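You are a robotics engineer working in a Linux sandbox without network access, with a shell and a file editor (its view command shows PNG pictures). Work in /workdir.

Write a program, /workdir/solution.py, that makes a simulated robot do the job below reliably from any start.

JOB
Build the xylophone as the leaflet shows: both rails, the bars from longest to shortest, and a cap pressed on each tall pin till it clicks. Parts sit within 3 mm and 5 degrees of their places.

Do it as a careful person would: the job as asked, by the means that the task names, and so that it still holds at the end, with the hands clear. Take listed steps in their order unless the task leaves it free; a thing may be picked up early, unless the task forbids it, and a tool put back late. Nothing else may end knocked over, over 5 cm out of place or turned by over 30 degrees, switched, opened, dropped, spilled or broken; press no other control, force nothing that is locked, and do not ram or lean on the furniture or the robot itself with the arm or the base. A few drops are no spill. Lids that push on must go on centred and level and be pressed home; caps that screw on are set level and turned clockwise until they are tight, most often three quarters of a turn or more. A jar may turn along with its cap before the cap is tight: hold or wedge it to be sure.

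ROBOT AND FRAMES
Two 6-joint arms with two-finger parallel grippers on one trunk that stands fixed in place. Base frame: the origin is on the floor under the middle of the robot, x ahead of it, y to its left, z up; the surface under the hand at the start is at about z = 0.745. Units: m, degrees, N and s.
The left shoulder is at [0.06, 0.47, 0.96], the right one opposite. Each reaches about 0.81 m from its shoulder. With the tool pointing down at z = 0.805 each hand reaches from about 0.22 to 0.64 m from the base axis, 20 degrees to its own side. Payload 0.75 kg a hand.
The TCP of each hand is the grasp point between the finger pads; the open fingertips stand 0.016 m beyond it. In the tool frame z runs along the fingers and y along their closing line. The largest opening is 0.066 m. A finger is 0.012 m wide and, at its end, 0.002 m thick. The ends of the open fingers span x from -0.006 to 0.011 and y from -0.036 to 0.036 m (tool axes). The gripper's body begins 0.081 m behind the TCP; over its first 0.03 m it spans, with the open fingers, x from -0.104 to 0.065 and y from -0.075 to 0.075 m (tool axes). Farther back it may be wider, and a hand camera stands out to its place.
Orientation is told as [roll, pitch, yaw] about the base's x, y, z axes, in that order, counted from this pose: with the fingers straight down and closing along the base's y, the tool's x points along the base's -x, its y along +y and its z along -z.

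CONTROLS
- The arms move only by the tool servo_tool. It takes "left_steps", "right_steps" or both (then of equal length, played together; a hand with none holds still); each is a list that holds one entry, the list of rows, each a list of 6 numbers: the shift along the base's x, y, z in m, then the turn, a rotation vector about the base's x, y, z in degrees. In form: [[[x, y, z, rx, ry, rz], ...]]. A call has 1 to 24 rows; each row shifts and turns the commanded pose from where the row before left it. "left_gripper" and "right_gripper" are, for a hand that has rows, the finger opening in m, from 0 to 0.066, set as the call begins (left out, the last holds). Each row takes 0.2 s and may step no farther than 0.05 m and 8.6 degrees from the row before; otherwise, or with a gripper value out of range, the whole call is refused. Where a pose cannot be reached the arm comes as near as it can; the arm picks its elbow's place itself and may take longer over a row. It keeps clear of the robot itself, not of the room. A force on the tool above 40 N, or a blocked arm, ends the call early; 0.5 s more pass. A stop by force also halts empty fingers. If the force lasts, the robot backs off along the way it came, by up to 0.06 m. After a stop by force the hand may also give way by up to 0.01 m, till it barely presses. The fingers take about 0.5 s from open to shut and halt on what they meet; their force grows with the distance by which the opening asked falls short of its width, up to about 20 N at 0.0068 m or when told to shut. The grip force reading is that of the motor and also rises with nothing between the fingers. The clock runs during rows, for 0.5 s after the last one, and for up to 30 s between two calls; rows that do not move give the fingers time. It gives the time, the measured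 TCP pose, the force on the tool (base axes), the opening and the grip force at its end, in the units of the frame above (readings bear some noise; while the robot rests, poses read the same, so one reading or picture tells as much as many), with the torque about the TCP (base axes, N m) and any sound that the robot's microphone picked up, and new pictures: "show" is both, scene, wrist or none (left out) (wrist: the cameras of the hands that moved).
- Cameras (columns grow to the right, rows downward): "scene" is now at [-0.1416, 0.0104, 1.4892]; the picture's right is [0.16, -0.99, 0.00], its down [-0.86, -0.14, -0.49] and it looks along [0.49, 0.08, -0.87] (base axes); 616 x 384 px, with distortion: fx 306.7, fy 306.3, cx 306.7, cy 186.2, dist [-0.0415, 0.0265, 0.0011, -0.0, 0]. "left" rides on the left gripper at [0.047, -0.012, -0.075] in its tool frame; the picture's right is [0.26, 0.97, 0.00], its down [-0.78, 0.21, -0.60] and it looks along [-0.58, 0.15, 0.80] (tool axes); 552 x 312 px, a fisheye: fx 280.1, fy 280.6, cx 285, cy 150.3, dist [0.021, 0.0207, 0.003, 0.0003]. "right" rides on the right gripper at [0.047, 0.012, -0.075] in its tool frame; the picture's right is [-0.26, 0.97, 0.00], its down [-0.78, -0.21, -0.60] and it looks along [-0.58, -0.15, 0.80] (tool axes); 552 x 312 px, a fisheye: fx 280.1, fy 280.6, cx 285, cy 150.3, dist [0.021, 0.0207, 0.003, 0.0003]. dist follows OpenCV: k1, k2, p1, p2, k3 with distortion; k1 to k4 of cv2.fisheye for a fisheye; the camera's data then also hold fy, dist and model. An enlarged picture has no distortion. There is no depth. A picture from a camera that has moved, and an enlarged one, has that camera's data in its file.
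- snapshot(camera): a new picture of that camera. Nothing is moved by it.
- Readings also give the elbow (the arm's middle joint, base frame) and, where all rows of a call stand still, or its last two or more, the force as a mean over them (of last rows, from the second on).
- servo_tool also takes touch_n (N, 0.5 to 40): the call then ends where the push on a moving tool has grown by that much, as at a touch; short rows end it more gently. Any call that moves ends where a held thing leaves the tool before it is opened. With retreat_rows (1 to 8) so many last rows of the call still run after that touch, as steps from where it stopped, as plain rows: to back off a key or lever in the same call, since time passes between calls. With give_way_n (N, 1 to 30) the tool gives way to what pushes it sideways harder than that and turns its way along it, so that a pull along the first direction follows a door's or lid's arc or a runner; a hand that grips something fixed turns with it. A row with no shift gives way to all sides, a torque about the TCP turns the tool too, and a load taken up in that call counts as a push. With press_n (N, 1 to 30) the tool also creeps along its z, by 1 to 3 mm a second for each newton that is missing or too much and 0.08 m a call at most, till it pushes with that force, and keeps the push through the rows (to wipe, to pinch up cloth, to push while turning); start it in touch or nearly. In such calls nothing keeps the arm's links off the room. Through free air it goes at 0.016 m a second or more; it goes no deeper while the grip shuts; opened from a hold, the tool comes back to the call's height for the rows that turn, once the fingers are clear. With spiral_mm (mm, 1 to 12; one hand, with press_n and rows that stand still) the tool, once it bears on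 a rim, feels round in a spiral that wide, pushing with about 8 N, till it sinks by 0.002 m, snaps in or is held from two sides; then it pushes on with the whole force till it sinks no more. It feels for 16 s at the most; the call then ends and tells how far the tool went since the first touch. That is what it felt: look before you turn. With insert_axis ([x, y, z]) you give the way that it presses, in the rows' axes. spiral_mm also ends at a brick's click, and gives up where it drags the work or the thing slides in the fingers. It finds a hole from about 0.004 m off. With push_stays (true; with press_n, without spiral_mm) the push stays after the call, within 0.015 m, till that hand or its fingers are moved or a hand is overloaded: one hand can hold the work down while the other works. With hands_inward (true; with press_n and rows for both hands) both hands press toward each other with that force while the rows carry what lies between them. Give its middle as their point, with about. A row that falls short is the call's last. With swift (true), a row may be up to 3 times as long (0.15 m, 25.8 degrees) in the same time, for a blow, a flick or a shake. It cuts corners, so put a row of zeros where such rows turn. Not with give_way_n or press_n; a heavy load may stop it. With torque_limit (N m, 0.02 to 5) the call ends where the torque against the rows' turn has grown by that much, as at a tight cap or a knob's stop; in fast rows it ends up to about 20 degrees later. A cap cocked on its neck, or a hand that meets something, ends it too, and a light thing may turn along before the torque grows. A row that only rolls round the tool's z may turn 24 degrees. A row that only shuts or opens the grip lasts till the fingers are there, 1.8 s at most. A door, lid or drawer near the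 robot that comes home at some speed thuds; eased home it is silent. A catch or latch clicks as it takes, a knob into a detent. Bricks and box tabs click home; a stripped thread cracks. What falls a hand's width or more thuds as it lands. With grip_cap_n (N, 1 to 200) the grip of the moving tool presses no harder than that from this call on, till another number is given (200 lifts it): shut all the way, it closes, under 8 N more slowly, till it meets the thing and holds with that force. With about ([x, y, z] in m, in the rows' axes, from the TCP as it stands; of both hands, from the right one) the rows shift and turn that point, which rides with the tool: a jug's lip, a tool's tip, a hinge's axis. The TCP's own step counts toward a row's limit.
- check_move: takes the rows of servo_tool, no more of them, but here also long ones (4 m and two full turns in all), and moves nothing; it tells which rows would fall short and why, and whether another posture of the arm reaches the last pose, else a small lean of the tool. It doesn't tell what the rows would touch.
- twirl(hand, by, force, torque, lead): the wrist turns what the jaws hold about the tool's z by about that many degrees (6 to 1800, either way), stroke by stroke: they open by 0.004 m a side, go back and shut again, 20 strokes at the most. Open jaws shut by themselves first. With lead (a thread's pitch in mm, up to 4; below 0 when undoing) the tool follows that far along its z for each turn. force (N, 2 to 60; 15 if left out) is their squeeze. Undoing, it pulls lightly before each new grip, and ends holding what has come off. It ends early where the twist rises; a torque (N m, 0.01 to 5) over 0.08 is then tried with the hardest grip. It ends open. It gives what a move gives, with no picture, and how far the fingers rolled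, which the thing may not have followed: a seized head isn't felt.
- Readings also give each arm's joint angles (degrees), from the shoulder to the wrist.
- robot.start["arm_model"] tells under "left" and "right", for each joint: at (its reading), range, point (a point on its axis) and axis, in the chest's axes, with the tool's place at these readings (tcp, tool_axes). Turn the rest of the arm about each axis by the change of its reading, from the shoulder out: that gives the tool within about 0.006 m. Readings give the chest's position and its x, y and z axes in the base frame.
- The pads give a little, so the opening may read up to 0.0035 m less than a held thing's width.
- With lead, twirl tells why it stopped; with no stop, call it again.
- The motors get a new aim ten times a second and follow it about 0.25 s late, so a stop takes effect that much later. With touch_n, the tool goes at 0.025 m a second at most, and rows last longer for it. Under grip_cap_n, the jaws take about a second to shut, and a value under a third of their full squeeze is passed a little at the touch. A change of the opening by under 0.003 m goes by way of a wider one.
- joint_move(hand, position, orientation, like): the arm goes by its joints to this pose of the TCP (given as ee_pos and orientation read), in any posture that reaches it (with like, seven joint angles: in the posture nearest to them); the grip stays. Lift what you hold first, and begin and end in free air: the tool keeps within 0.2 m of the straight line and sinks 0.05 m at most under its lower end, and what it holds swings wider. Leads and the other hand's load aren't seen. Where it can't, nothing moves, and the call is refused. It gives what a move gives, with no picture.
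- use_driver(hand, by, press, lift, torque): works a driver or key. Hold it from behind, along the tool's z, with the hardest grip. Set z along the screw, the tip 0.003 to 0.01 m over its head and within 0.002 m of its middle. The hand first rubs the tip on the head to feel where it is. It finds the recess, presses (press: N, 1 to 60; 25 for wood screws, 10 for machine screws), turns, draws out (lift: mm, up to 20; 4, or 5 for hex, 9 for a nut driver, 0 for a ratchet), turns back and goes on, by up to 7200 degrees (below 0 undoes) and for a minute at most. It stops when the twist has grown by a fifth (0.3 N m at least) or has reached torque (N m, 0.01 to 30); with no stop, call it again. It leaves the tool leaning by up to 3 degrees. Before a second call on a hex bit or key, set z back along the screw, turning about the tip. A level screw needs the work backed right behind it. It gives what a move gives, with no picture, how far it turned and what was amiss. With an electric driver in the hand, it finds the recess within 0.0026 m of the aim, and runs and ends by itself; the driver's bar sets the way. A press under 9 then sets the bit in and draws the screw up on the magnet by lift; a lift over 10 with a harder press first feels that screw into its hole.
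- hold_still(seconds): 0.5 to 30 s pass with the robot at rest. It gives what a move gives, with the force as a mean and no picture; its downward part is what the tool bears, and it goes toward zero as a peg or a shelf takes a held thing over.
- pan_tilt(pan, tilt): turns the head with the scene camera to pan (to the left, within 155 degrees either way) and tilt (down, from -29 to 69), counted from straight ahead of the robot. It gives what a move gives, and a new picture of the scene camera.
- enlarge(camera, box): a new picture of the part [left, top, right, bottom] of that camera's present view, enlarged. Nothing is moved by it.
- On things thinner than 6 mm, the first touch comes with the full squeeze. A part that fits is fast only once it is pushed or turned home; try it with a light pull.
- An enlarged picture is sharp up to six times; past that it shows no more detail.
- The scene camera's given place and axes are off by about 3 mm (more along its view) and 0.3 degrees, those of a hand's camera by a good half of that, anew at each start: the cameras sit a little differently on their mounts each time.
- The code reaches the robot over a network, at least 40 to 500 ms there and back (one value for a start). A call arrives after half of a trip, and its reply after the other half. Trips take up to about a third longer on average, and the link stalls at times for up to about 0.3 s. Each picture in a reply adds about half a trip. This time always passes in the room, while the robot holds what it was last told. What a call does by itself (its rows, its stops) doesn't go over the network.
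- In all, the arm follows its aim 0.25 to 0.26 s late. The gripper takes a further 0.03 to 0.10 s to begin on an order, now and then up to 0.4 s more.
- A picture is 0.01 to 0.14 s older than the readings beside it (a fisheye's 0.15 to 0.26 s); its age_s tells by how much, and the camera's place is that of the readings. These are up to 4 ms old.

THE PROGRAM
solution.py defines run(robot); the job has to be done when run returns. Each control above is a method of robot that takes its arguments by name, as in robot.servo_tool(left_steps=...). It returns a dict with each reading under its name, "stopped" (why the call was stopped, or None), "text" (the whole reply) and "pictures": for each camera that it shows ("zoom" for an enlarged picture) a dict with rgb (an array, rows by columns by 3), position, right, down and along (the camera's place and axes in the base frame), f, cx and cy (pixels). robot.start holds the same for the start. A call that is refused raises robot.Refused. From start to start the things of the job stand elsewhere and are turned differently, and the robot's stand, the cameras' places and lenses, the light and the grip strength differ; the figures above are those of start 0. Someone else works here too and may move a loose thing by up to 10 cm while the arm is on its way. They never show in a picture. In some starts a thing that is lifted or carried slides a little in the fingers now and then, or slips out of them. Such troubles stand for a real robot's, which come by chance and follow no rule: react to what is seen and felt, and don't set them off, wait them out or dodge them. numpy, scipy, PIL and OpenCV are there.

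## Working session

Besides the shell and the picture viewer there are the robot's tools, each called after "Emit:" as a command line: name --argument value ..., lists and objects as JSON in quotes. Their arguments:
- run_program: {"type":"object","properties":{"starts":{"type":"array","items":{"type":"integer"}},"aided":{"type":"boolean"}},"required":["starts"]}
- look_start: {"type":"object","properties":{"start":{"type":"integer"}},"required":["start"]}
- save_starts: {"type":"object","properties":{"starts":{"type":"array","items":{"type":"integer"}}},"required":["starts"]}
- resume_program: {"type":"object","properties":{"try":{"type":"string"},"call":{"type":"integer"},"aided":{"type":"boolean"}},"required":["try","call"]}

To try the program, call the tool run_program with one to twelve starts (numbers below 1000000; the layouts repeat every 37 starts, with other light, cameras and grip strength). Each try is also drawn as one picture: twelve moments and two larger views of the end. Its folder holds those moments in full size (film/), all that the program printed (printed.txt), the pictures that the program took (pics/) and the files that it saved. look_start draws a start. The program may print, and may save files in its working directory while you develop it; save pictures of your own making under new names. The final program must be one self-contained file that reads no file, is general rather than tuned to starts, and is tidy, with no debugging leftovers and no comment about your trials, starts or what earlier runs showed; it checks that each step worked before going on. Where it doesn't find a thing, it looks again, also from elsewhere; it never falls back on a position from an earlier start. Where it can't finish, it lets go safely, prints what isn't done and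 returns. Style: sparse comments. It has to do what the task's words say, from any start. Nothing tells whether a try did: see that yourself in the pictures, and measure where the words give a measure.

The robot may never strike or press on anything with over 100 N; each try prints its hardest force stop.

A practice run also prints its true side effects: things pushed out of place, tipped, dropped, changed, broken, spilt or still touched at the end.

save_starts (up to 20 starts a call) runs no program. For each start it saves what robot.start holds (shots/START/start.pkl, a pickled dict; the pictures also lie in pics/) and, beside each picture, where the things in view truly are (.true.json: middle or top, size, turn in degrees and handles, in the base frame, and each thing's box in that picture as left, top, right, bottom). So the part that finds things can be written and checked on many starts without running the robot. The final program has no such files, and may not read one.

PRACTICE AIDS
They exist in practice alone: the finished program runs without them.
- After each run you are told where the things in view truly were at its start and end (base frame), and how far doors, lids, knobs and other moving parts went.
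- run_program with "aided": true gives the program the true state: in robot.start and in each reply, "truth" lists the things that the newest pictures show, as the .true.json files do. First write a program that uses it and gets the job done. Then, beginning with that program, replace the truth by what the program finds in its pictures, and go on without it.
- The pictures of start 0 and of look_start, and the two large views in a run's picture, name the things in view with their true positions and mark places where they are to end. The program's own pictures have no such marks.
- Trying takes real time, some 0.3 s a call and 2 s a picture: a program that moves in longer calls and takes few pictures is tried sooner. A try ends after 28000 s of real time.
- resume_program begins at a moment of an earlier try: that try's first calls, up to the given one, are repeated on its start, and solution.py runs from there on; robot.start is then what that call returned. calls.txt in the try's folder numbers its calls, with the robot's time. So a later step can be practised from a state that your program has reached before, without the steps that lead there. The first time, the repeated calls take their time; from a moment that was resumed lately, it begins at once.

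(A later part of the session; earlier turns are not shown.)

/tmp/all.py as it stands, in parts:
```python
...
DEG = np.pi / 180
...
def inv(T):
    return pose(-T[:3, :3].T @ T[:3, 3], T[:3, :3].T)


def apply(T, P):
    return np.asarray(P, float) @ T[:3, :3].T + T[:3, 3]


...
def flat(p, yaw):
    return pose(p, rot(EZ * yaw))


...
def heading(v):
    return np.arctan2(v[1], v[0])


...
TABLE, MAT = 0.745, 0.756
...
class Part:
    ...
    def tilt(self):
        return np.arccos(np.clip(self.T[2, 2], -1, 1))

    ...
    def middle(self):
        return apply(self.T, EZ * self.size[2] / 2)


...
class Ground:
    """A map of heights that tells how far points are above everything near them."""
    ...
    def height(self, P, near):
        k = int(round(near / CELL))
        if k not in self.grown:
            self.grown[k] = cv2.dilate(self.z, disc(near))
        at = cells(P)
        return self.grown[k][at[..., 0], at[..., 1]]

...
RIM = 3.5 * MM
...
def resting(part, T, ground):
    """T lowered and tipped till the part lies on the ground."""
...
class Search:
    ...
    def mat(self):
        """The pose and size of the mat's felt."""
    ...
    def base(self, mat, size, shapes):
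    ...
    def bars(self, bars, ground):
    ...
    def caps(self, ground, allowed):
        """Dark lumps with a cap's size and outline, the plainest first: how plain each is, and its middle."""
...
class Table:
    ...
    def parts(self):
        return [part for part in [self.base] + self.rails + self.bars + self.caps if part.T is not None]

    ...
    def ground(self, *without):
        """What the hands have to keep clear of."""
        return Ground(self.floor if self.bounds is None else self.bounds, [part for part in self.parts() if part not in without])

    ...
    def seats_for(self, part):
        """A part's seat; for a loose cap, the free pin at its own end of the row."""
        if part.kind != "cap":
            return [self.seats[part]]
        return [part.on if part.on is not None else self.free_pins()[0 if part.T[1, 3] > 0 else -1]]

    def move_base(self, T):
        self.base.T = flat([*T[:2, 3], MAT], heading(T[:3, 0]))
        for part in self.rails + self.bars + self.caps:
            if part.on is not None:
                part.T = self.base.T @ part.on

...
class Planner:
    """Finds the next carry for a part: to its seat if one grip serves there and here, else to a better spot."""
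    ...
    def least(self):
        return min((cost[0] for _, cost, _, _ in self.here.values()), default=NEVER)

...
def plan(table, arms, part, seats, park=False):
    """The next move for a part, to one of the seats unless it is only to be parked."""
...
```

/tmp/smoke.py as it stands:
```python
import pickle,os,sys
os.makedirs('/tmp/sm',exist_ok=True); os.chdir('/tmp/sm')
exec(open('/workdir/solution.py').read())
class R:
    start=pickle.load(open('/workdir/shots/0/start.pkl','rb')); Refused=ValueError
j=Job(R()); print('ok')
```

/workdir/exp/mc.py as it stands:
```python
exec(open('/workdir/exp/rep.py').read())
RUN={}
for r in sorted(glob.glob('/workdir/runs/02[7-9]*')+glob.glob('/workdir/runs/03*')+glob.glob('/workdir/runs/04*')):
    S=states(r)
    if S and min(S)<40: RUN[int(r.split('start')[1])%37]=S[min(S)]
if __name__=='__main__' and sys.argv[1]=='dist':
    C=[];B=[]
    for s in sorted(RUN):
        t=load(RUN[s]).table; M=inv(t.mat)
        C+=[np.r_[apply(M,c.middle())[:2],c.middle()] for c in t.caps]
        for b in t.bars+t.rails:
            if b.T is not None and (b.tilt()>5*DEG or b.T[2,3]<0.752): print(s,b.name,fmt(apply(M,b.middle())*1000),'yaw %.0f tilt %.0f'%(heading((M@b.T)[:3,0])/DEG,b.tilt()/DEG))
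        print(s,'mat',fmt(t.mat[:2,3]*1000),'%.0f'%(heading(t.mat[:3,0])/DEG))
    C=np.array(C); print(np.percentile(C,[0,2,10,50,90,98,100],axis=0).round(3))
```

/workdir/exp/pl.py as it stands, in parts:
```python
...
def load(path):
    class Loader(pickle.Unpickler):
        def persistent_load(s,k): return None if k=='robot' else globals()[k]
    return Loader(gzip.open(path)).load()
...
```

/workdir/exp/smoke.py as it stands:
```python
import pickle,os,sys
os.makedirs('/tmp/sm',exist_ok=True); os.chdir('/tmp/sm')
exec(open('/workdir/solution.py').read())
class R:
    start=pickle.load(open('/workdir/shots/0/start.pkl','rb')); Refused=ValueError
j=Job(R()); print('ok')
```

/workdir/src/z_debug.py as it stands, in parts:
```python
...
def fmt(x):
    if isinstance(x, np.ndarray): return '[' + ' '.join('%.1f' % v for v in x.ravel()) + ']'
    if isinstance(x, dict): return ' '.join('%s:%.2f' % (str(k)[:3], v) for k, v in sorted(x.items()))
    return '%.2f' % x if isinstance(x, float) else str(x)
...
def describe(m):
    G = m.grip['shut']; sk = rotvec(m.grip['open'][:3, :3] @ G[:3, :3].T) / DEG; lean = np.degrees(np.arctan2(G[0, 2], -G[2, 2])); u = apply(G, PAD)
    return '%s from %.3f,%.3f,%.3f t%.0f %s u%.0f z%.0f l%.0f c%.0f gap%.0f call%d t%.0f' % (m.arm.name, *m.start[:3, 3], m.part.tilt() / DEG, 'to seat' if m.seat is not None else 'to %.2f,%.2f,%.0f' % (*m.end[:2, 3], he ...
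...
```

```bash
cd /workdir; cat >> exp/mc.py <<'E'
if __name__=='__main__' and sys.argv[1]=='caps':
    rng=np.random.default_rng(int(sys.argv[2])); t0=time.time(); n=bad=0
    while time.time()-t0<float(sys.argv[3]):
        s=rng.choice(sorted(RUN)); j=load(RUN[s]); t=j.table; p=t.caps[0]; g=t.ground(p); things=Ground(t.floor*0,[o for o in t.parts() if o is not p])
        for _ in range(12):
            at=apply(t.mat,[rng.uniform(-0.205,0.215),rng.uniform(-0.45,0.45),0]); m=apply(inv(t.mat),at)
            out=np.abs(m[:2])-t.mat_size/2-RIM
            if things.height(at,0.016) or -0.002<out.max()<0.008 or (out.max()<-0.03 and m[0]<0.1 and rng.random()<0.8): continue
            p.T=flat([*at[:2],TABLE if out.max()>0 else MAT],rng.uniform(0,1)); n+=1
            a=Planner(t,j.arms,p).least(); b=Planner(t,j.arms,p,skewed=True).least() if a>7 else a
            if min(a,b)>12: bad+=1; print(s,fmt(at*1000),'mat',fmt(m[:2]*1000),'out %.0f'%(out.max()*1000),'%.0f %.0f'%(a,b),flush=True)
    print(n,bad)
if __name__=='__main__' and sys.argv[1]=='bars':
    rng=np.random.default_rng(int(sys.argv[2])); t0=time.time(); n=bad=0
    while time.time()-t0<float(sys.argv[3]):
        s=rng.choice(sorted(RUN)); j=load(RUN[s]); t=j.table; i=rng.integers(8); p=t.bars[i]
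        for o in t.rails+t.bars[:i]: o.on=t.seats[o]
        t.move_base(t.base.T); things=Ground(t.floor*0,[o for o in t.parts() if o is not p]); fl=Ground(t.floor,[])
        for _ in range(40):
            T=t.mat@flat([rng.uniform(-0.19,0.25),rng.uniform(0.24,0.44)*(1 if i<4 else -1),0],rng.uniform(0,np.pi)); B=apply(inv(t.mat)@T,p.body)
            if things.height(apply(T,p.body),0.006).any() or B[:,0].min()<-0.205 or B[:,0].max()>0.31 or np.abs(B[:,1]).max()>0.5: continue
            if (np.abs(B[:,:2])-t.mat_size/2).max()<0: continue
            p.T=resting(p,T,fl); n+=1; m=plan(t,j.arms,p,t.seats_for(p))
            if not m or m.cost>16: bad+=1; print(s,p.name,fmt(p.middle()*1000),'mat',fmt(apply(inv(t.mat),p.middle())[:2]*1000),'yaw %.0f tilt %.0f'%(heading(p.T[:3,0])/DEG,p.tilt()/DEG),m and describe(m).split('t%.0f '%(p.tilt()/DEG))[1],flush=True)
            break
    print(n,bad)
E
(timeout 560 python3 exp/mc.py caps 0 400 > /tmp/pa.txt 2>&1 &) ; timeout 560 python3 exp/mc.py bars 0 420 > /tmp/pb.txt 2>&1; cat /tmp/pa.txt | paste - - ; cat /tmp/pb.txt
```

```text
6 [666.8 53.3 756.0] mat [200.7 56.0] out 31 1000 1000	2 [647.1 34.3 756.0] mat [177.3 55.3] out 8 1000 1000
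2 [676.0 59.6 756.0] mat [205.9 80.9] out 37 1000 1000	3 [738.5 -108.7 756.0] mat [213.7 -134.5] out 44 1000 1000
3 [686.2 84.9 756.0] mat [157.4 58.0] out -13 1000 1000	7 [622.6 -5.3 756.0] mat [148.3 -12.1] out -21 1000 1000
21 [670.3 77.0 756.0] mat [198.5 93.5] out 28 18 18	9 [682.2 272.8 756.0] mat [214.8 248.4] out 45 1000 1000
12 [656.5 -58.9 756.0] mat [207.8 -64.1] out 38 1000 1000	1 [722.8 54.1 756.0] mat [209.8 -76.1] out 40 1000 1000
7 [629.6 37.4 756.0] mat [156.1 30.4] out -14 1000 19	17 [662.1 27.5 756.0] mat [190.2 45.5] out 21 1000 1000
11 [655.5 91.2 756.0] mat [189.7 116.2] out 21 1000 1000	12 [666.3 143.9 756.0] mat [213.5 138.7] out 44 1000 1000
23 [688.6 -88.6 756.0] mat [213.5 -68.5] out 43 1000 1000	15 [682.5 2.8 756.0] mat [213.0 70.6] out 44 1000 1000
9 [669.4 80.3 756.0] mat [202.0 55.9] out 33 1000 1000	17 [651.7 -100.2 756.0] mat [178.7 -82.1] out 9 1000 18
4 [639.8 -27.1 756.0] mat [181.7 -14.2] out 13 1000 1000	18 [667.9 69.6 756.0] mat [208.7 96.9] out 39 1000 1000
6 [628.8 21.4 756.0] mat [163.9 22.8] out -6 12 12	5 [666.3 3.8 756.0] mat [192.8 20.9] out 23 1000 1000
22 [701.6 100.8 756.0] mat [181.4 21.2] out 12 1000 1000	6 [656.3 8.1 756.0] mat [191.9 10.5] out 22 1000 1000
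24 [654.7 -93.3 756.0] mat [184.3 -80.7] out 15 1000 1000	1 [711.3 70.0 756.0] mat [198.3 -60.2] out 29 1000 1000
1 [704.8 13.6 756.0] mat [191.8 -116.6] out 22 1000 1000	16 [689.4 -139.9 756.0] mat [213.6 -142.9] out 44 1000 1000
7 [657.8 -2.2 756.0] mat [183.5 -9.8] out 14 1000 1000	10 [610.6 -15.6 756.0] mat [146.6 -73.7] out -23 1000 1000
20 [645.7 34.5 756.0] mat [166.4 -27.4] out -3 13 13	4 [658.3 -241.5 756.0] mat [200.2 -228.6] out 32 17 1000
3 [714.4 168.2 756.0] mat [183.9 141.9] out 14 1000 1000	23 [685.6 -255.7 756.0] mat [210.5 -235.7] out 40 13 13
26 [681.0 -209.5 756.0] mat [214.6 -187.1] out 45 1000 1000	9 [681.1 -120.5 756.0] mat [213.7 -144.9] out 44 1000 1000
19 [662.1 59.6 756.0] mat [197.9 69.5] out 29 1000 1000	15 [683.5 -194.5 756.0] mat [214.0 -126.7] out 45 1000 1000
3 [685.7 66.7 756.0] mat [157.3 39.7] out -13 1000 1000	7 [669.5 -21.4 756.0] mat [194.8 -29.2] out 25 1000 1000
3 [722.6 158.6 756.0] mat [192.3 132.5] out 22 1000 1000	3 [687.2 100.3 756.0] mat [158.2 73.4] out -12 1000 1000
9 [678.1 182.3 756.0] mat [210.8 157.9] out 41 13 13	20 [677.1 -45.7 756.0] mat [198.2 -107.5] out 28 1000 1000
23 [657.4 -58.6 756.0] mat [182.3 -38.6] out 12 1000 1000	12 [659.3 -94.9 756.0] mat [211.3 -100.1] out 42 1000 1000
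21 [676.9 70.3 756.0] mat [205.0 86.7] out 35 1000 1000	20 [658.3 95.8 756.0] mat [178.7 33.9] out 9 1000 1000
19 [655.3 7.4 756.0] mat [191.6 17.2] out 22 1000 1000	15 [681.7 64.7 756.0] mat [212.2 132.5] out 43 1000 1000
2 [659.6 47.1 756.0] mat [189.6 68.2] out 21 1000 1000	1 [718.5 96.6 756.0] mat [205.5 -33.6] out 36 1000 1000
18 [613.3 49.7 756.0] mat [153.4 78.7] out -16 1000 16	14 [647.9 54.1 756.0] mat [164.6 71.8] out -6 13 13
8 [681.9 -94.6 756.0] mat [210.3 -127.8] out 40 1000 1000	7 [689.3 -148.0 756.0] mat [211.9 -156.2] out 42 1000 1000
7 [679.5 11.7 756.0] mat [205.5 3.7] out 36 1000 1000	5 [687.7 -204.3 756.0] mat [214.2 -187.2] out 44 1000 1000
5 [635.2 -8.6 756.0] mat [161.7 8.5] out -8 1000 1000	17 [656.0 41.8 756.0] mat [184.2 59.9] out 15 1000 1000
2 [683.9 -27.7 756.0] mat [214.8 -6.3] out 46 1000 1000	12 [659.6 -210.7 756.0] mat [213.9 -215.9] out 44 1000 1000
6 [641.6 -35.9 756.0] mat [178.9 -34.1] out 9 1000 1000	6 [615.0 17.3 756.0] mat [150.3 18.1] out -19 1000 27
4 [668.0 154.4 756.0] mat [209.9 167.3] out 41 15 15	6 [663.6 -73.1 756.0] mat [202.2 -70.4] out 33 26 1000
24 [681.6 192.6 756.0] mat [212.4 205.1] out 43 1000 1000	3 [735.7 -213.4 756.0] mat [213.1 -239.2] out 43 1000 1000
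21 [674.6 -74.6 756.0] mat [202.1 -58.2] out 32 1000 1000	18 [653.5 41.5 756.0] mat [193.4 69.2] out 24 1000 1000
18 [677.0 -109.7 756.0] mat [211.9 -82.7] out 43 1000 1000	1 [722.1 12.0 756.0] mat [209.1 -118.2] out 40 1000 1000
19 [676.3 -155.5 756.0] mat [214.2 -145.5] out 45 1000 1000	9 [617.7 -36.6 756.0] mat [150.3 -61.0] out -19 1000 14
6 [677.7 82.6 756.0] mat [210.5 85.7] out 41 1000 1000	11 [678.8 15.3 756.0] mat [213.5 40.5] out 45 1000 1000
4 [661.2 59.3 756.0] mat [203.1 72.2] out 35 1000 1000	26 [671.6 106.1 756.0] mat [205.2 128.5] out 36 16 16
17 [680.0 -64.4 756.0] mat [207.3 -46.5] out 38 1000 1000	12 [645.5 -45.3 756.0] mat [196.4 -50.8] out 27 1000 1000
22 [727.6 118.7 756.0] mat [207.3 39.3] out 38 1000 1000	20 [691.9 107.1 756.0] mat [212.2 45.3] out 42 1000 1000
20 [685.0 -112.8 756.0] mat [206.3 -174.5] out 36 17 18	17 [684.7 -112.3 756.0] mat [211.6 -94.5] out 42 1000 1000
17 [665.2 -7.9 756.0] mat [193.0 10.1] out 23 1000 1000	1 [708.7 -97.3 756.0] mat [195.7 -227.5] out 26 1000 1000
1 [718.9 72.4 756.0] mat [206.0 -57.8] out 36 1000 1000	14 [692.1 -34.4 756.0] mat [208.8 -16.8] out 38 1000 1000
10 [645.1 89.2 756.0] mat [181.1 31.1] out 12 1000 18	7 [659.6 78.5 756.0] mat [187.0 70.9] out 17 1000 1000
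12 [637.1 37.6 756.0] mat [186.4 31.9] out 17 1000 1000	4 [638.6 54.4 756.0] mat [180.6 67.3] out 12 1000 1000
24 [668.5 -41.8 756.0] mat [198.3 -29.3] out 29 1000 1000	24 [672.4 5.7 756.0] mat [202.3 18.2] out 33 1000 1000
22 [726.2 55.3 756.0] mat [206.2 -24.2] out 37 1000 1000	10 [675.4 -80.8 756.0] mat [211.4 -138.9] out 42 1000 1000
11 [671.8 -76.6 756.0] mat [207.1 -51.5] out 38 1000 1000	11 [629.2 -62.0 756.0] mat [164.4 -37.2] out -5 1000 26
11 [673.0 -160.9 756.0] mat [208.8 -135.8] out 40 14 14	1 [722.2 -74.2 756.0] mat [209.2 -204.4] out 40 1000 1000
25 [671.9 82.8 756.0] mat [214.1 -51.9] out 45 1000 1000	8 [685.1 41.8 756.0] mat [213.4 8.5] out 43 1000 1000
9 [668.2 -20.3 756.0] mat [200.9 -44.7] out 31 1000 1000	12 [662.0 97.4 756.0] mat [210.1 92.2] out 41 1000 1000
22 [684.6 53.9 756.0] mat [164.6 -25.8] out -5 1000 1000	5 [680.6 -20.2 756.0] mat [207.1 -3.1] out 37 1000 1000
22 [701.2 112.6 756.0] mat [180.9 33.0] out 11 1000 1000	2 [646.1 -96.8 756.0] mat [177.8 -75.8] out 9 1000 18
2 [676.0 -72.9 756.0] mat [207.4 -51.6] out 39 1000 1000	21 [687.9 -226.8 756.0] mat [214.7 -210.4] out 44 1000 1000
21 [662.7 82.8 756.0] mat [190.9 99.3] out 21 16 16	22 [717.3 -121.6 756.0] mat [198.0 -201.2] out 28 1000 1000
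1 [722.1 263.7 756.0] mat [209.1 133.5] out 39 14 14	10 [644.0 49.7 756.0] mat [179.9 -8.3] out 10 1000 1000
22 [733.4 95.8 756.0] mat [213.2 16.4] out 44 1000 1000	18 [683.4 -219.0 756.0] mat [214.8 -192.1] out 45 1000 1000
18 [666.0 55.1 756.0] mat [206.2 82.4] out 37 1000 1000	23 [673.5 -8.1 756.0] mat [198.4 11.9] out 28 1000 1000
26 [649.4 17.9 756.0] mat [183.0 40.4] out 14 1000 1000	26 [666.3 51.0 756.0] mat [200.0 73.4] out 31 1000 1000
19 [653.3 -44.6 756.0] mat [190.2 -34.8] out 21 1000 1000	18 [672.1 -101.7 756.0] mat [207.3 -74.5] out 38 16 1000
3 [741.9 53.6 756.0] mat [213.8 27.8] out 44 1000 1000	10 [658.3 -59.5 756.0] mat [194.3 -117.6] out 25 16 16
12 [658.0 -20.4 756.0] mat [208.5 -25.7] out 39 1000 1000	21 [685.1 -229.0 756.0] mat [211.8 -212.6] out 42 1000 1000
21 [680.8 -124.0 756.0] mat [208.0 -107.6] out 38 17 17	21 [655.3 8.3 756.0] mat [183.2 24.8] out 13 1000 1000
12 [656.4 -15.9 756.0] mat [206.8 -21.2] out 37 1000 1000	12 [659.2 91.5 756.0] mat [207.4 86.3] out 38 1000 1000
5 [664.8 5.6 756.0] mat [191.3 22.7] out 21 1000 1000	20 [686.1 -110.8 756.0] mat [207.4 -172.5] out 38 22 1000
24 [678.5 -124.3 756.0] mat [207.9 -111.8] out 38 1000 1000	18 [667.1 156.1 756.0] mat [210.6 183.4] out 41 1000 1000
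7 [662.3 11.3 756.0] mat [188.3 3.6] out 18 1000 1000	15 [679.9 -306.4 756.0] mat [210.4 -238.7] out 41 13 13
4 [646.3 54.4 756.0] mat [188.3 67.3] out 20 1000 1000	16 [632.5 -6.5 756.0] mat [157.2 -9.3] out -13 1000 1000
6 [647.7 -69.7 756.0] mat [186.2 -67.6] out 17 19 19	9 [681.2 -134.6 756.0] mat [213.8 -159.0] out 44 1000 1000
10 [672.8 268.9 756.0] mat [208.7 210.8] out 39 13 13	5 [651.3 111.6 756.0] mat [177.8 128.7] out 8 1000 18
5 [656.7 62.0 756.0] mat [183.2 79.1] out 13 1000 1000	6 [613.1 -15.5 756.0] mat [149.6 -14.7] out -20 1000 1000
26 [675.9 -107.0 756.0] mat [209.5 -84.6] out 40 1000 1000	26 [680.3 -213.3 756.0] mat [213.9 -190.8] out 45 1000 1000
8 [665.0 49.6 756.0] mat [193.3 16.4] out 23 1000 1000	23 [626.7 8.0 756.0] mat [151.6 28.0] out -19 1000 1000
11 [667.2 139.0 756.0] mat [201.1 164.0] out 32 13 18	15 [648.7 70.0 756.0] mat [179.2 137.8] out 10 1000 1000
5 [686.1 116.0 756.0] mat [212.6 133.1] out 43 1000 1000	11 [649.2 -23.4 756.0] mat [184.1 1.6] out 15 1000 1000
26 [649.0 -36.5 756.0] mat [182.6 -14.0] out 13 1000 1000	4 [671.7 -39.2 756.0] mat [213.6 -26.3] out 45 1000 1000
19 [654.5 -69.1 756.0] mat [191.6 -59.3] out 22 16 16	21 [636.4 -16.3 756.0] mat [164.2 0.3] out -6 1000 1000
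15 [633.3 1.1 756.0] mat [163.8 68.9] out -5 1000 1000	15 [672.9 -71.0 756.0] mat [203.4 -3.3] out 34 1000 1000
15 [680.4 -109.2 756.0] mat [210.9 -41.5] out 42 1000 1000	2 [651.5 13.3 756.0] mat [182.0 34.4] out 13 1000 1000
25 [634.0 -21.2 756.0] mat [177.2 -156.2] out 9 1000 1000	25 [664.8 -89.0 756.0] mat [208.5 -223.7] out 40 1000 1000
25 [669.3 200.3 756.0] mat [210.5 65.6] out 42 1000 1000	15 [658.7 24.9 756.0] mat [189.2 92.7] out 20 1000 1000
20 [641.5 19.7 756.0] mat [162.2 -42.3] out -8 1000 1000	22 [731.6 3.3 756.0] mat [211.8 -76.1] out 42 1000 1000
25 [662.6 -2.3 756.0] mat [205.6 -137.1] out 37 1000 1000	25 [634.1 -58.1 756.0] mat [177.6 -193.1] out 9 1000 1000
6 [681.6 139.2 756.0] mat [212.3 142.5] out 43 1000 1000	6 [670.5 -225.8 756.0] mat [214.8 -222.7] out 45 1000 1000
13 [637.9 297.0 756.0] mat [213.0 219.4] out 43 1000 1000	1 [719.8 -110.3 756.0] mat [206.8 -240.5] out 37 1000 1000
1 [700.8 63.9 756.0] mat [187.8 -66.3] out 18 1000 1000	3 [726.2 -131.0 756.0] mat [201.9 -157.1] out 32 1000 1000
3 [714.5 151.4 756.0] mat [184.3 125.1] out 14 1000 1000	23 [685.7 105.8 756.0] mat [210.6 125.8] out 40 1000 1000
4 [643.8 -45.6 756.0] mat [185.7 -32.7] out 17 26 1000	3 [714.0 -159.4 756.0] mat [190.3 -185.7] out 20 16 16
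3 [729.0 174.6 756.0] mat [198.3 148.5] out 28 1000 1000	21 [656.9 72.6 756.0] mat [185.0 89.1] out 15 1000 1000
23 [684.2 -175.2 756.0] mat [209.1 -155.2] out 39 14 14	19 [615.5 29.4 756.0] mat [151.6 38.8] out -18 1000 19
23 [667.7 40.3 756.0] mat [192.6 60.4] out 23 1000 1000	13 [635.8 -45.2 756.0] mat [210.9 -122.8] out 41 1000 1000
22 [708.2 119.6 756.0] mat [187.8 40.0] out 18 1000 1000	20 [689.3 32.6 756.0] mat [210.0 -29.1] out 40 1000 1000
2 [649.7 -10.2 756.0] mat [180.4 10.8] out 12 1000 1000	14 [670.1 4.5 756.0] mat [186.7 22.2] out 16 1000 1000
11 [647.5 -42.0 756.0] mat [182.5 -17.1] out 14 1000 1000	12 [667.7 233.8 756.0] mat [213.1 228.7] out 44 1000 1000
5 [655.7 96.3 756.0] mat [182.3 113.4] out 12 1000 19	0 [674.7 52.1 756.0] mat [205.6 67.9] out 36 1000 1000
2 [684.7 86.9 756.0] mat [214.3 108.3] out 45 1000 1000	2 [665.9 -51.2 756.0] mat [197.0 -30.0] out 28 1000 1000
14 [638.5 -29.0 756.0] mat [155.2 -11.4] out -15 1000 1000	18 [642.0 23.0 756.0] mat [181.2 51.1] out 12 1000 1000
21 [682.9 177.4 756.0] mat [211.5 193.8] out 41 1000 1000	8 [682.4 -39.4 756.0] mat [210.8 -72.6] out 41 1000 1000
8 [656.7 -77.1 756.0] mat [185.1 -110.4] out 15 1000 28	11 [676.6 185.1 756.0] mat [210.2 210.2] out 41 1000 1000
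13 [632.3 27.4 756.0] mat [207.4 -50.2] out 38 1000 1000	0 [652.2 -20.7 756.0] mat [183.0 -4.8] out 13 1000 1000
0 [655.4 47.5 756.0] mat [186.3 63.3] out 16 1000 1000	0 [677.9 -131.9 756.0] mat [208.4 -116.2] out 39 16 16
5 [682.1 154.8 756.0] mat [208.7 171.9] out 39 15 15	7 [687.9 -131.8 756.0] mat [210.8 -140.0] out 41 1000 1000
18 [661.1 -22.7 756.0] mat [198.9 4.8] out 30 1000 1000	25 [596.8 -26.2 756.0] mat [140.0 -161.6] out -29 1000 25
11 [677.7 -192.7 756.0] mat [213.7 -167.6] out 45 1000 1000	18 [677.5 -70.3 756.0] mat [213.7 -43.3] out 44 1000 1000
18 [666.0 93.5 756.0] mat [207.5 120.8] out 38 1000 1000	18 [650.2 -5.9 756.0] mat [188.5 22.0] out 19 1000 1000
15 [650.0 83.0 756.0] mat [180.5 150.8] out 11 1000 20	11 [677.6 -190.5 756.0] mat [213.5 -165.4] out 45 1000 1000
2 [675.4 -232.2 756.0] mat [208.6 -210.8] out 40 13 13	15 [662.6 -19.1 756.0] mat [193.2 48.7] out 24 1000 1000
25 [616.9 0.9 756.0] mat [159.9 -134.3] out -9 13 13	13 [612.5 -3.6 756.0] mat [187.6 -81.3] out 18 1000 1000
14 [684.7 -93.9 756.0] mat [201.4 -76.2] out 31 1000 1000	6 [671.2 56.7 756.0] mat [204.9 59.5] out 35 1000 1000
7 [681.8 168.5 756.0] mat [211.1 160.4] out 41 15 15	11 [658.7 16.7 756.0] mat [193.4 41.7] out 24 1000 1000
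23 [688.0 27.3 756.0] mat [212.9 47.3] out 43 1000 1000	2 [683.2 219.7 756.0] mat [211.3 241.1] out 42 1000 1000
2 [683.2 150.0 756.0] mat [212.1 171.4] out 43 1000 1000	1 [691.5 -22.1 756.0] mat [178.5 -152.3] out 9 1000 1000
16 [636.2 -15.4 756.0] mat [160.8 -18.2] out -9 1000 1000	17 [622.3 -1.8 756.0] mat [150.1 16.5] out -19 1000 1000
22 [668.6 12.9 756.0] mat [148.7 -66.9] out -21 1000 1000	22 [731.3 -25.4 756.0] mat [211.6 -104.8] out 42 1000 1000
1 [721.4 136.5 756.0] mat [208.4 6.3] out 39 1000 1000	7 [677.7 -90.4 756.0] mat [201.5 -98.4] out 32 16 23
16 [690.5 -46.1 756.0] mat [215.0 -49.1] out 45 1000 1000	17 [667.7 -68.0 756.0] mat [195.0 -50.1] out 25 1000 1000
15 [662.3 -14.1 756.0] mat [192.8 53.7] out 24 1000 1000	26 [632.1 22.2 756.0] mat [165.7 44.7] out -4 13 15
5 [656.9 34.0 756.0] mat [183.5 51.1] out 14 1000 1000	5 [682.0 35.4 756.0] mat [208.5 52.5] out 39 1000 1000
14 [299.1 -387.6 756.0] mat [-184.3 -370.0] out 14 15 24	4 [664.9 23.1 756.0] mat [206.8 36.0] out 38 1000 1000
22 [727.5 188.4 756.0] mat [206.9 109.0] out 37 1000 1000	2 [634.8 26.2 756.0] mat [165.0 47.1] out -4 12 12
6 [647.2 74.7 756.0] mat [180.4 76.7] out 11 1000 28	0 [627.4 -8.6 756.0] mat [158.2 7.3] out -12 1000 1000
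12 [664.6 244.2 756.0] mat [209.8 239.0] out 40 13 13	0 [681.7 205.7 756.0] mat [213.1 221.4] out 43 1000 1000
1 [699.6 88.6 756.0] mat [186.6 -41.6] out 17 1000 1000	17 [683.5 187.9 756.0] mat [212.8 205.7] out 43 1000 1000
7 [674.9 -14.8 756.0] mat [200.3 -22.8] out 31 1000 1000	7 [683.4 225.4 756.0] mat [213.9 217.2] out 44 1000 1000
4 [635.7 -22.2 756.0] mat [177.7 -9.3] out 9 1000 1000	20 [687.7 -56.6 756.0] mat [208.7 -118.3] out 39 1000 1000
22 [671.7 19.1 756.0] mat [151.8 -60.6] out -18 1000 1000	17 [656.6 85.8 756.0] mat [185.2 103.8] out 16 1000 18
18 [640.0 -33.6 756.0] mat [177.4 -5.4] out 8 1000 1000	1 [713.9 -104.3 756.0] mat [200.9 -234.5] out 31 1000 1000
26 [647.3 -82.8 756.0] mat [180.9 -60.4] out 12 1000 19	15 [664.8 -46.1 756.0] mat [195.3 21.7] out 26 1000 1000
3 [710.0 15.2 756.0] mat [182.7 -11.2] out 13 1000 1000	11 [678.7 6.1 756.0] mat [213.5 31.2] out 45 1000 1000
4 [669.2 -155.4 756.0] mat [211.1 -142.5] out 43 1000 1000	11 [653.0 -17.3 756.0] mat [187.9 7.7] out 19 1000 1000
3 [679.3 -4.4 756.0] mat [152.4 -31.4] out -18 1000 1000	10 [671.7 -36.7 756.0] mat [207.6 -94.7] out 38 1000 1000
9 [674.2 -106.8 756.0] mat [206.8 -131.2] out 37 16 1000	0 [678.9 -40.6 756.0] mat [209.6 -24.9] out 40 1000 1000
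7 [685.2 -128.4 756.0] mat [208.2 -136.6] out 38 1000 1000	7 [681.3 227.4 756.0] mat [211.9 219.3] out 42 1000 1000
7 [687.5 -25.0 756.0] mat [212.7 -33.3] out 43 1000 1000	1 [719.4 -147.9 756.0] mat [206.4 -278.1] out 37 1000 1000
14 [691.2 -133.8 756.0] mat [207.8 -116.2] out 37 1000 1000	22 [667.1 70.9 756.0] mat [147.0 -8.8] out -23 1000 1000
12 [659.0 -8.3 756.0] mat [209.3 -13.5] out 40 1000 1000	17 [682.9 -107.4 756.0] mat [209.8 -89.6] out 40 1000 1000
5 [683.2 -79.5 756.0] mat [209.7 -62.4] out 40 1000 1000	5 [651.9 -28.4 756.0] mat [178.4 -11.3] out 9 1000 1000
1 [703.0 -108.8 756.0] mat [190.0 -239.0] out 20 1000 1000	0 [658.8 -53.9 756.0] mat [189.4 -38.1] out 20 1000 1000
8 [655.2 78.7 756.0] mat [183.5 45.4] out 14 1000 25	26 [657.3 29.1 756.0] mat [190.9 51.5] out 22 1000 1000
26 [676.5 -178.2 756.0] mat [210.1 -155.8] out 41 1000 1000	16 [643.1 22.4 756.0] mat [167.8 19.5] out -2 1000 1000
16 [681.8 29.0 756.0] mat [206.6 26.0] out 37 1000 1000	3 [674.4 -25.8 756.0] mat [147.9 -52.9] out -22 1000 1000
3 [692.0 65.3 756.0] mat [163.6 38.5] out -6 1000 1000	3 [675.4 -92.2 756.0] mat [150.4 -119.3] out -20 1000 1000
14 [677.8 -28.2 756.0] mat [194.5 -10.5] out 24 1000 1000	21 [630.3 -17.6 756.0] mat [158.0 -1.0] out -12 1000 1000
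21 [686.4 -152.3 756.0] mat [213.5 -135.9] out 43 1000 1000	4 [640.3 52.9 756.0] mat [182.2 65.8] out 14 1000 1000
19 [654.6 -32.7 756.0] mat [191.3 -22.9] out 22 1000 1000	19 [670.4 -88.5 756.0] mat [207.6 -78.6] out 38 1000 1000
19 [640.8 -105.8 756.0] mat [178.2 -96.1] out 9 1000 16	5 [654.0 -0.3 756.0] mat [180.6 16.8] out 11 1000 1000
8 [681.5 -200.3 756.0] mat [209.8 -233.5] out 40 13 20	2 [613.6 -65.2 756.0] mat [145.0 -44.6] out -24 1000 16
18 [647.6 -13.7 756.0] mat [185.6 14.2] out 16 1000 1000	11 [659.8 49.2 756.0] mat [194.3 74.2] out 25 1000 1000
20 [689.2 -185.9 756.0] mat [210.9 -247.7] out 41 13 13	24 [650.0 1.7 756.0] mat [179.9 14.3] out 10 1000 1000
16 [676.9 44.9 756.0] mat [201.7 41.9] out 32 1000 1000	1 [727.7 114.6 756.0] mat [214.7 -15.6] out 45 1000 1000
1 [721.3 99.9 756.0] mat [208.3 -30.3] out 39 1000 1000	11 [674.0 -121.4 756.0] mat [209.5 -96.3] out 41 26 26
11 [658.7 -55.0 756.0] mat [193.8 -30.0] out 25 26 26	11 [675.3 96.1 756.0] mat [209.5 121.2] out 41 1000 1000
14 [698.3 202.4 756.0] mat [215.0 220.0] out 45 1000 1000	10 [652.3 1.2 756.0] mat [188.2 -56.9] out 19 1000 1000
24 [680.1 222.7 756.0] mat [211.0 235.2] out 41 13 13	19 [673.1 81.5 756.0] mat [208.6 91.5] out 39 1000 1000
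21 [682.7 -36.8 756.0] mat [210.4 -20.4] out 40 1000 1000	7 [650.6 97.1 756.0] mat [178.4 89.7] out 9 1000 18
7 [659.3 18.3 756.0] mat [185.4 10.7] out 16 1000 1000	23 [689.4 -67.5 756.0] mat [214.3 -47.4] out 44 1000 1000
2 [677.8 -183.8 756.0] mat [210.4 -162.4] out 42 1000 1000	4 [669.6 -123.1 756.0] mat [211.6 -110.2] out 43 1000 1000
15 [653.4 -71.5 756.0] mat [183.9 -3.7] out 15 1000 25	6 [669.6 -145.7 756.0] mat [210.9 -142.8] out 41 1000 1000
3 [736.1 54.1 756.0] mat [208.0 28.2] out 38 1000 1000	0 [659.9 38.4 756.0] mat [190.8 54.2] out 21 1000 1000
19 [675.7 -243.7 756.0] mat [214.5 -233.7] out 45 1000 1000	15 [674.1 97.2 756.0] mat [204.6 165.0] out 35 18 18
25 [642.5 -54.5 756.0] mat [185.9 -189.5] out 17 24 14	25 [602.5 5.3 756.0] mat [145.5 -130.1] out -23 1000 19
20 [686.5 18.1 756.0] mat [207.3 -43.7] out 37 1000 1000	24 [661.6 15.4 756.0] mat [191.6 28.0] out 22 1000 1000
22 [702.1 38.1 756.0] mat [182.2 -41.5] out 13 1000 1000	22 [706.0 170.3 756.0] mat [185.4 90.8] out 16 18 17
16 [673.6 -7.5 756.0] mat [198.2 -10.5] out 28 1000 1000	19 [649.6 -35.4 756.0] mat [186.3 -25.6] out 17 1000 1000
17 [656.2 -13.9 756.0] mat [184.0 4.2] out 14 1000 1000	13 [636.9 -54.0 756.0] mat [212.0 -131.6] out 42 1000 1000
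0 [672.0 90.8 756.0] mat [203.1 106.6] out 33 17 24	0 [622.8 -0.2 756.0] mat [153.6 15.7] out -16 1000 1000
16 [637.0 8.5 756.0] mat [161.7 5.6] out -8 1000 1000	22 [667.5 53.6 756.0] mat [147.4 -26.1] out -22 1000 1000
23 [674.1 -66.5 756.0] mat [199.0 -46.4] out 29 1000 1000	15 [659.2 -85.1 756.0] mat [189.7 -17.3] out 20 13 13
26 [681.1 86.2 756.0] mat [214.7 108.6] out 45 1000 1000	18 [673.0 -119.6 756.0] mat [207.6 -92.4] out 38 16 16
1 [707.9 -42.5 756.0] mat [194.9 -172.7] out 25 1000 1000	26 [633.1 24.3 756.0] mat [166.7 46.7] out -3 13 13
16 [687.2 73.6 756.0] mat [212.1 70.6] out 42 1000 1000	19 [665.2 63.3 756.0] mat [201.0 73.2] out 32 1000 1000
25 [635.0 -13.3 756.0] mat [178.1 -148.3] out 9 1000 1000	16 [659.1 -72.8 756.0] mat [183.5 -75.7] out 13 1000 1000
18 [672.8 82.7 756.0] mat [213.9 109.8] out 45 1000 1000	23 [634.4 40.6 756.0] mat [159.3 60.7] out -11 20 19
5 [634.6 -11.2 756.0] mat [161.1 5.9] out -9 1000 1000	14 [666.7 -39.6 756.0] mat [183.4 -22.0] out 13 1000 1000
16 [660.9 -94.1 756.0] mat [185.2 -97.1] out 15 1000 13	19 [654.0 50.6 756.0] mat [189.9 60.4] out 21 1000 1000
24 [636.5 30.6 756.0] mat [166.6 43.3] out -3 12 12	10 [655.3 -8.4 756.0] mat [191.3 -66.5] out 22 1000 1000
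10 [618.2 27.1 756.0] mat [154.1 -30.9] out -15 16 12	6 [677.1 35.0 756.0] mat [211.7 38.1] out 42 1000 1000
5 [651.3 27.7 756.0] mat [177.8 44.8] out 8 1000 1000	5 [677.9 -24.9 756.0] mat [204.4 -7.8] out 35 1000 1000
21 [685.8 148.8 756.0] mat [214.3 165.1] out 44 1000 1000	22 [729.9 117.3 756.0] mat [209.5 37.8] out 40 1000 1000
22 [668.3 14.2 756.0] mat [148.5 -65.5] out -21 1000 1000	11 [674.5 50.9 756.0] mat [209.0 76.0] out 40 1000 1000
22 [679.8 33.5 756.0] mat [159.9 -46.2] out -10 1000 1000	14 [640.6 -32.0 756.0] mat [157.3 -14.4] out -13 1000 1000
1 [697.6 -13.3 756.0] mat [184.6 -143.5] out 15 1000 1000	0 [680.4 -73.5 756.0] mat [211.0 -57.8] out 41 1000 1000
16 [668.3 18.0 756.0] mat [193.0 15.1] out 23 1000 1000	9 [667.8 -77.1 756.0] mat [200.4 -101.5] out 31 16 18
3 [675.0 -36.4 756.0] mat [148.8 -63.5] out -21 1000 1000	25 [638.9 -10.8 756.0] mat [181.9 -145.8] out 13 1000 1000
0 [678.9 198.4 756.0] mat [210.3 214.1] out 40 13 13	11 [662.5 36.5 756.0] mat [197.0 61.6] out 28 1000 1000
4609 372	
7 bar 5 [717.0 -284.3 751.0] mat [236.7 -293.1] yaw 120 tilt 0 to 0.38,0.00,90 u40 z13 l28 c17 gap58 call0 
5 bar 1 [681.4 351.5 756.1] mat [207.9 368.6] yaw 73 tilt 22 None
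5 bar 4 [718.7 239.1 751.0] mat [245.3 256.1] yaw 74 tilt 0 None
20 bar 7 [673.0 -213.0 756.1] mat [194.8 -274.8] yaw 106 tilt 22 None
2 bar 1 [703.6 233.6 756.1] mat [231.5 255.2] yaw 55 tilt 22 None
15 bar 1 [668.9 203.2 757.7] mat [199.5 271.0] yaw 67 tilt 9 to 0.38,-0.07,-90 u68 z12 l39 c16 gap58 call0 t0 skew-34,-8
24 bar 6 [713.0 -253.1 751.0] mat [241.8 -240.8] yaw 138 tilt 0 to 0.38,-0.01,75 u-50 z13 l28 c16 gap51 call0 
20 bar 1 [727.1 304.6 751.0] mat [246.5 243.0] yaw 59 tilt 0 None
17 bar 1 [695.0 224.4 751.0] mat [224.7 242.2] yaw 67 tilt 0 None
21 bar 1 [669.2 270.2 756.1] mat [198.2 286.7] yaw 79 tilt 22 None
1 bar 6 [725.5 -211.7 751.0] mat [212.5 -341.9] yaw 103 tilt 0 None
1 bar 6 [755.5 -260.7 751.0] mat [242.5 -390.9] yaw 92 tilt 0 None
8 bar 2 [659.4 332.0 751.0] mat [187.8 298.7] yaw 91 tilt 0 None
16 bar 1 [706.3 284.6 751.0] mat [231.9 281.5] yaw 74 tilt 0 to 0.39,0.00,-105 u68 z12 l34 c16 gap58 call0 
23 bar 5 [714.2 -262.2 751.0] mat [239.1 -242.2] yaw 119 tilt 0 None
10 bar 1 [691.7 312.1 756.1] mat [227.6 254.0] yaw 59 tilt 22 to 0.39,0.06,-105 u-68 z14 l39 c17 gap58 call0 t0 skew-34,-8
11 bar 5 [689.7 -287.5 751.0] mat [226.2 -262.3] yaw 122 tilt 0 to 0.40,-0.02,90 u-53 z13 l10 c19 gap51 call0 
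8 bar 7 [698.0 -238.1 751.0] mat [226.3 -271.4] yaw 131 tilt 0 to 0.38,0.03,90 u46 z14 l34 c18 gap51 call0 
1 bar 5 [747.4 -116.0 751.0] mat [234.4 -246.2] yaw 110 tilt 0 None
1 bar 6 [730.8 -147.5 756.1] mat [217.8 -277.7] yaw 126 tilt 22 None
0 bar 4 [717.4 261.1 751.0] mat [249.0 276.8] yaw 79 tilt 0 None
10 bar 5 [713.8 -239.2 751.0] mat [249.8 -297.3] yaw 107 tilt 0 None
1 bar 5 [736.6 -243.0 751.0] mat [223.6 -373.2] yaw 101 tilt 0 None
2 bar 3 [719.5 251.3 751.0] mat [247.3 273.1] yaw 81 tilt 0 None
22 bar 8 [716.4 -193.1 757.6] mat [197.4 -272.7] yaw 122 tilt 9 None
1 bar 6 [740.7 -165.4 751.0] mat [227.7 -295.6] yaw 124 tilt 0 None
22 bar 7 [755.5 -226.8 751.0] mat [236.6 -306.2] yaw 93 tilt 0 None
1 bar 5 [747.8 -110.4 751.0] mat [234.9 -240.6] yaw 58 tilt 0 to 0.42,0.13,75 u-53 z12 l39 c20 gap43 call0 
25 bar 8 [705.6 -105.9 751.0] mat [249.5 -240.2] yaw 129 tilt 0 None
14 bar 1 [727.4 241.0 751.0] mat [244.1 258.7] yaw 74 tilt 0 None
1282 30
```

```bash
cd /workdir && ls src exp && cat mk.sh && ls /tmp/lint.py /tmp/smoke.py; wc -l src/*
```

```text
exp:
cal1.py
cal2.py
cal3.py
caps.py
capt.py
capt2.py
cm.py
crop.py
dev.py
dr.py
e1.py
e2.py
e3.py
e4.py
e5.py
e6.py
e7.py
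e8.py
e9.py
ed.py
fing.py
fing2.py
insp.py
job0.py
lib0.py
lint.py
map1.py
mc.py
ortho.py
p
pano.py
pl.py
pl2.py
rep.py
rep1.py
s6.py
show.py
smoke.py
stiff.py
stiff2.py
stiff3.py
sv.py
sv2.py
sv3.py
wr.py
wr2.py

src:
a_geom.py
b_parts.py
c_vision.py
d_arm.py
e_world.py
f_survey.py
g_plan.py
h_job.py
z_debug.py
#!/bin/bash
# mk.sh [python lines appended]  -> debug build ; mk.sh final -> clean build
cd /workdir
if [ "$1" = final ]; then cat src/[a-y]_*.py | grep -v '#DBG$' > solution.py; else cat src/[a-z]_*.py > solution.py; for l in "$@"; do echo "$l" >> solution.py; done; fi
python3 -m py_compile solution.py && wc -l solution.py
/tmp/lint.py
/tmp/smoke.py
    93 src/a_geom.py
    96 src/b_parts.py
   246 src/c_vision.py
   224 src/d_arm.py
   151 src/e_world.py
   456 src/f_survey.py
   263 src/g_plan.py
   694 src/h_job.py
    82 src/z_debug.py
  2305 total
```

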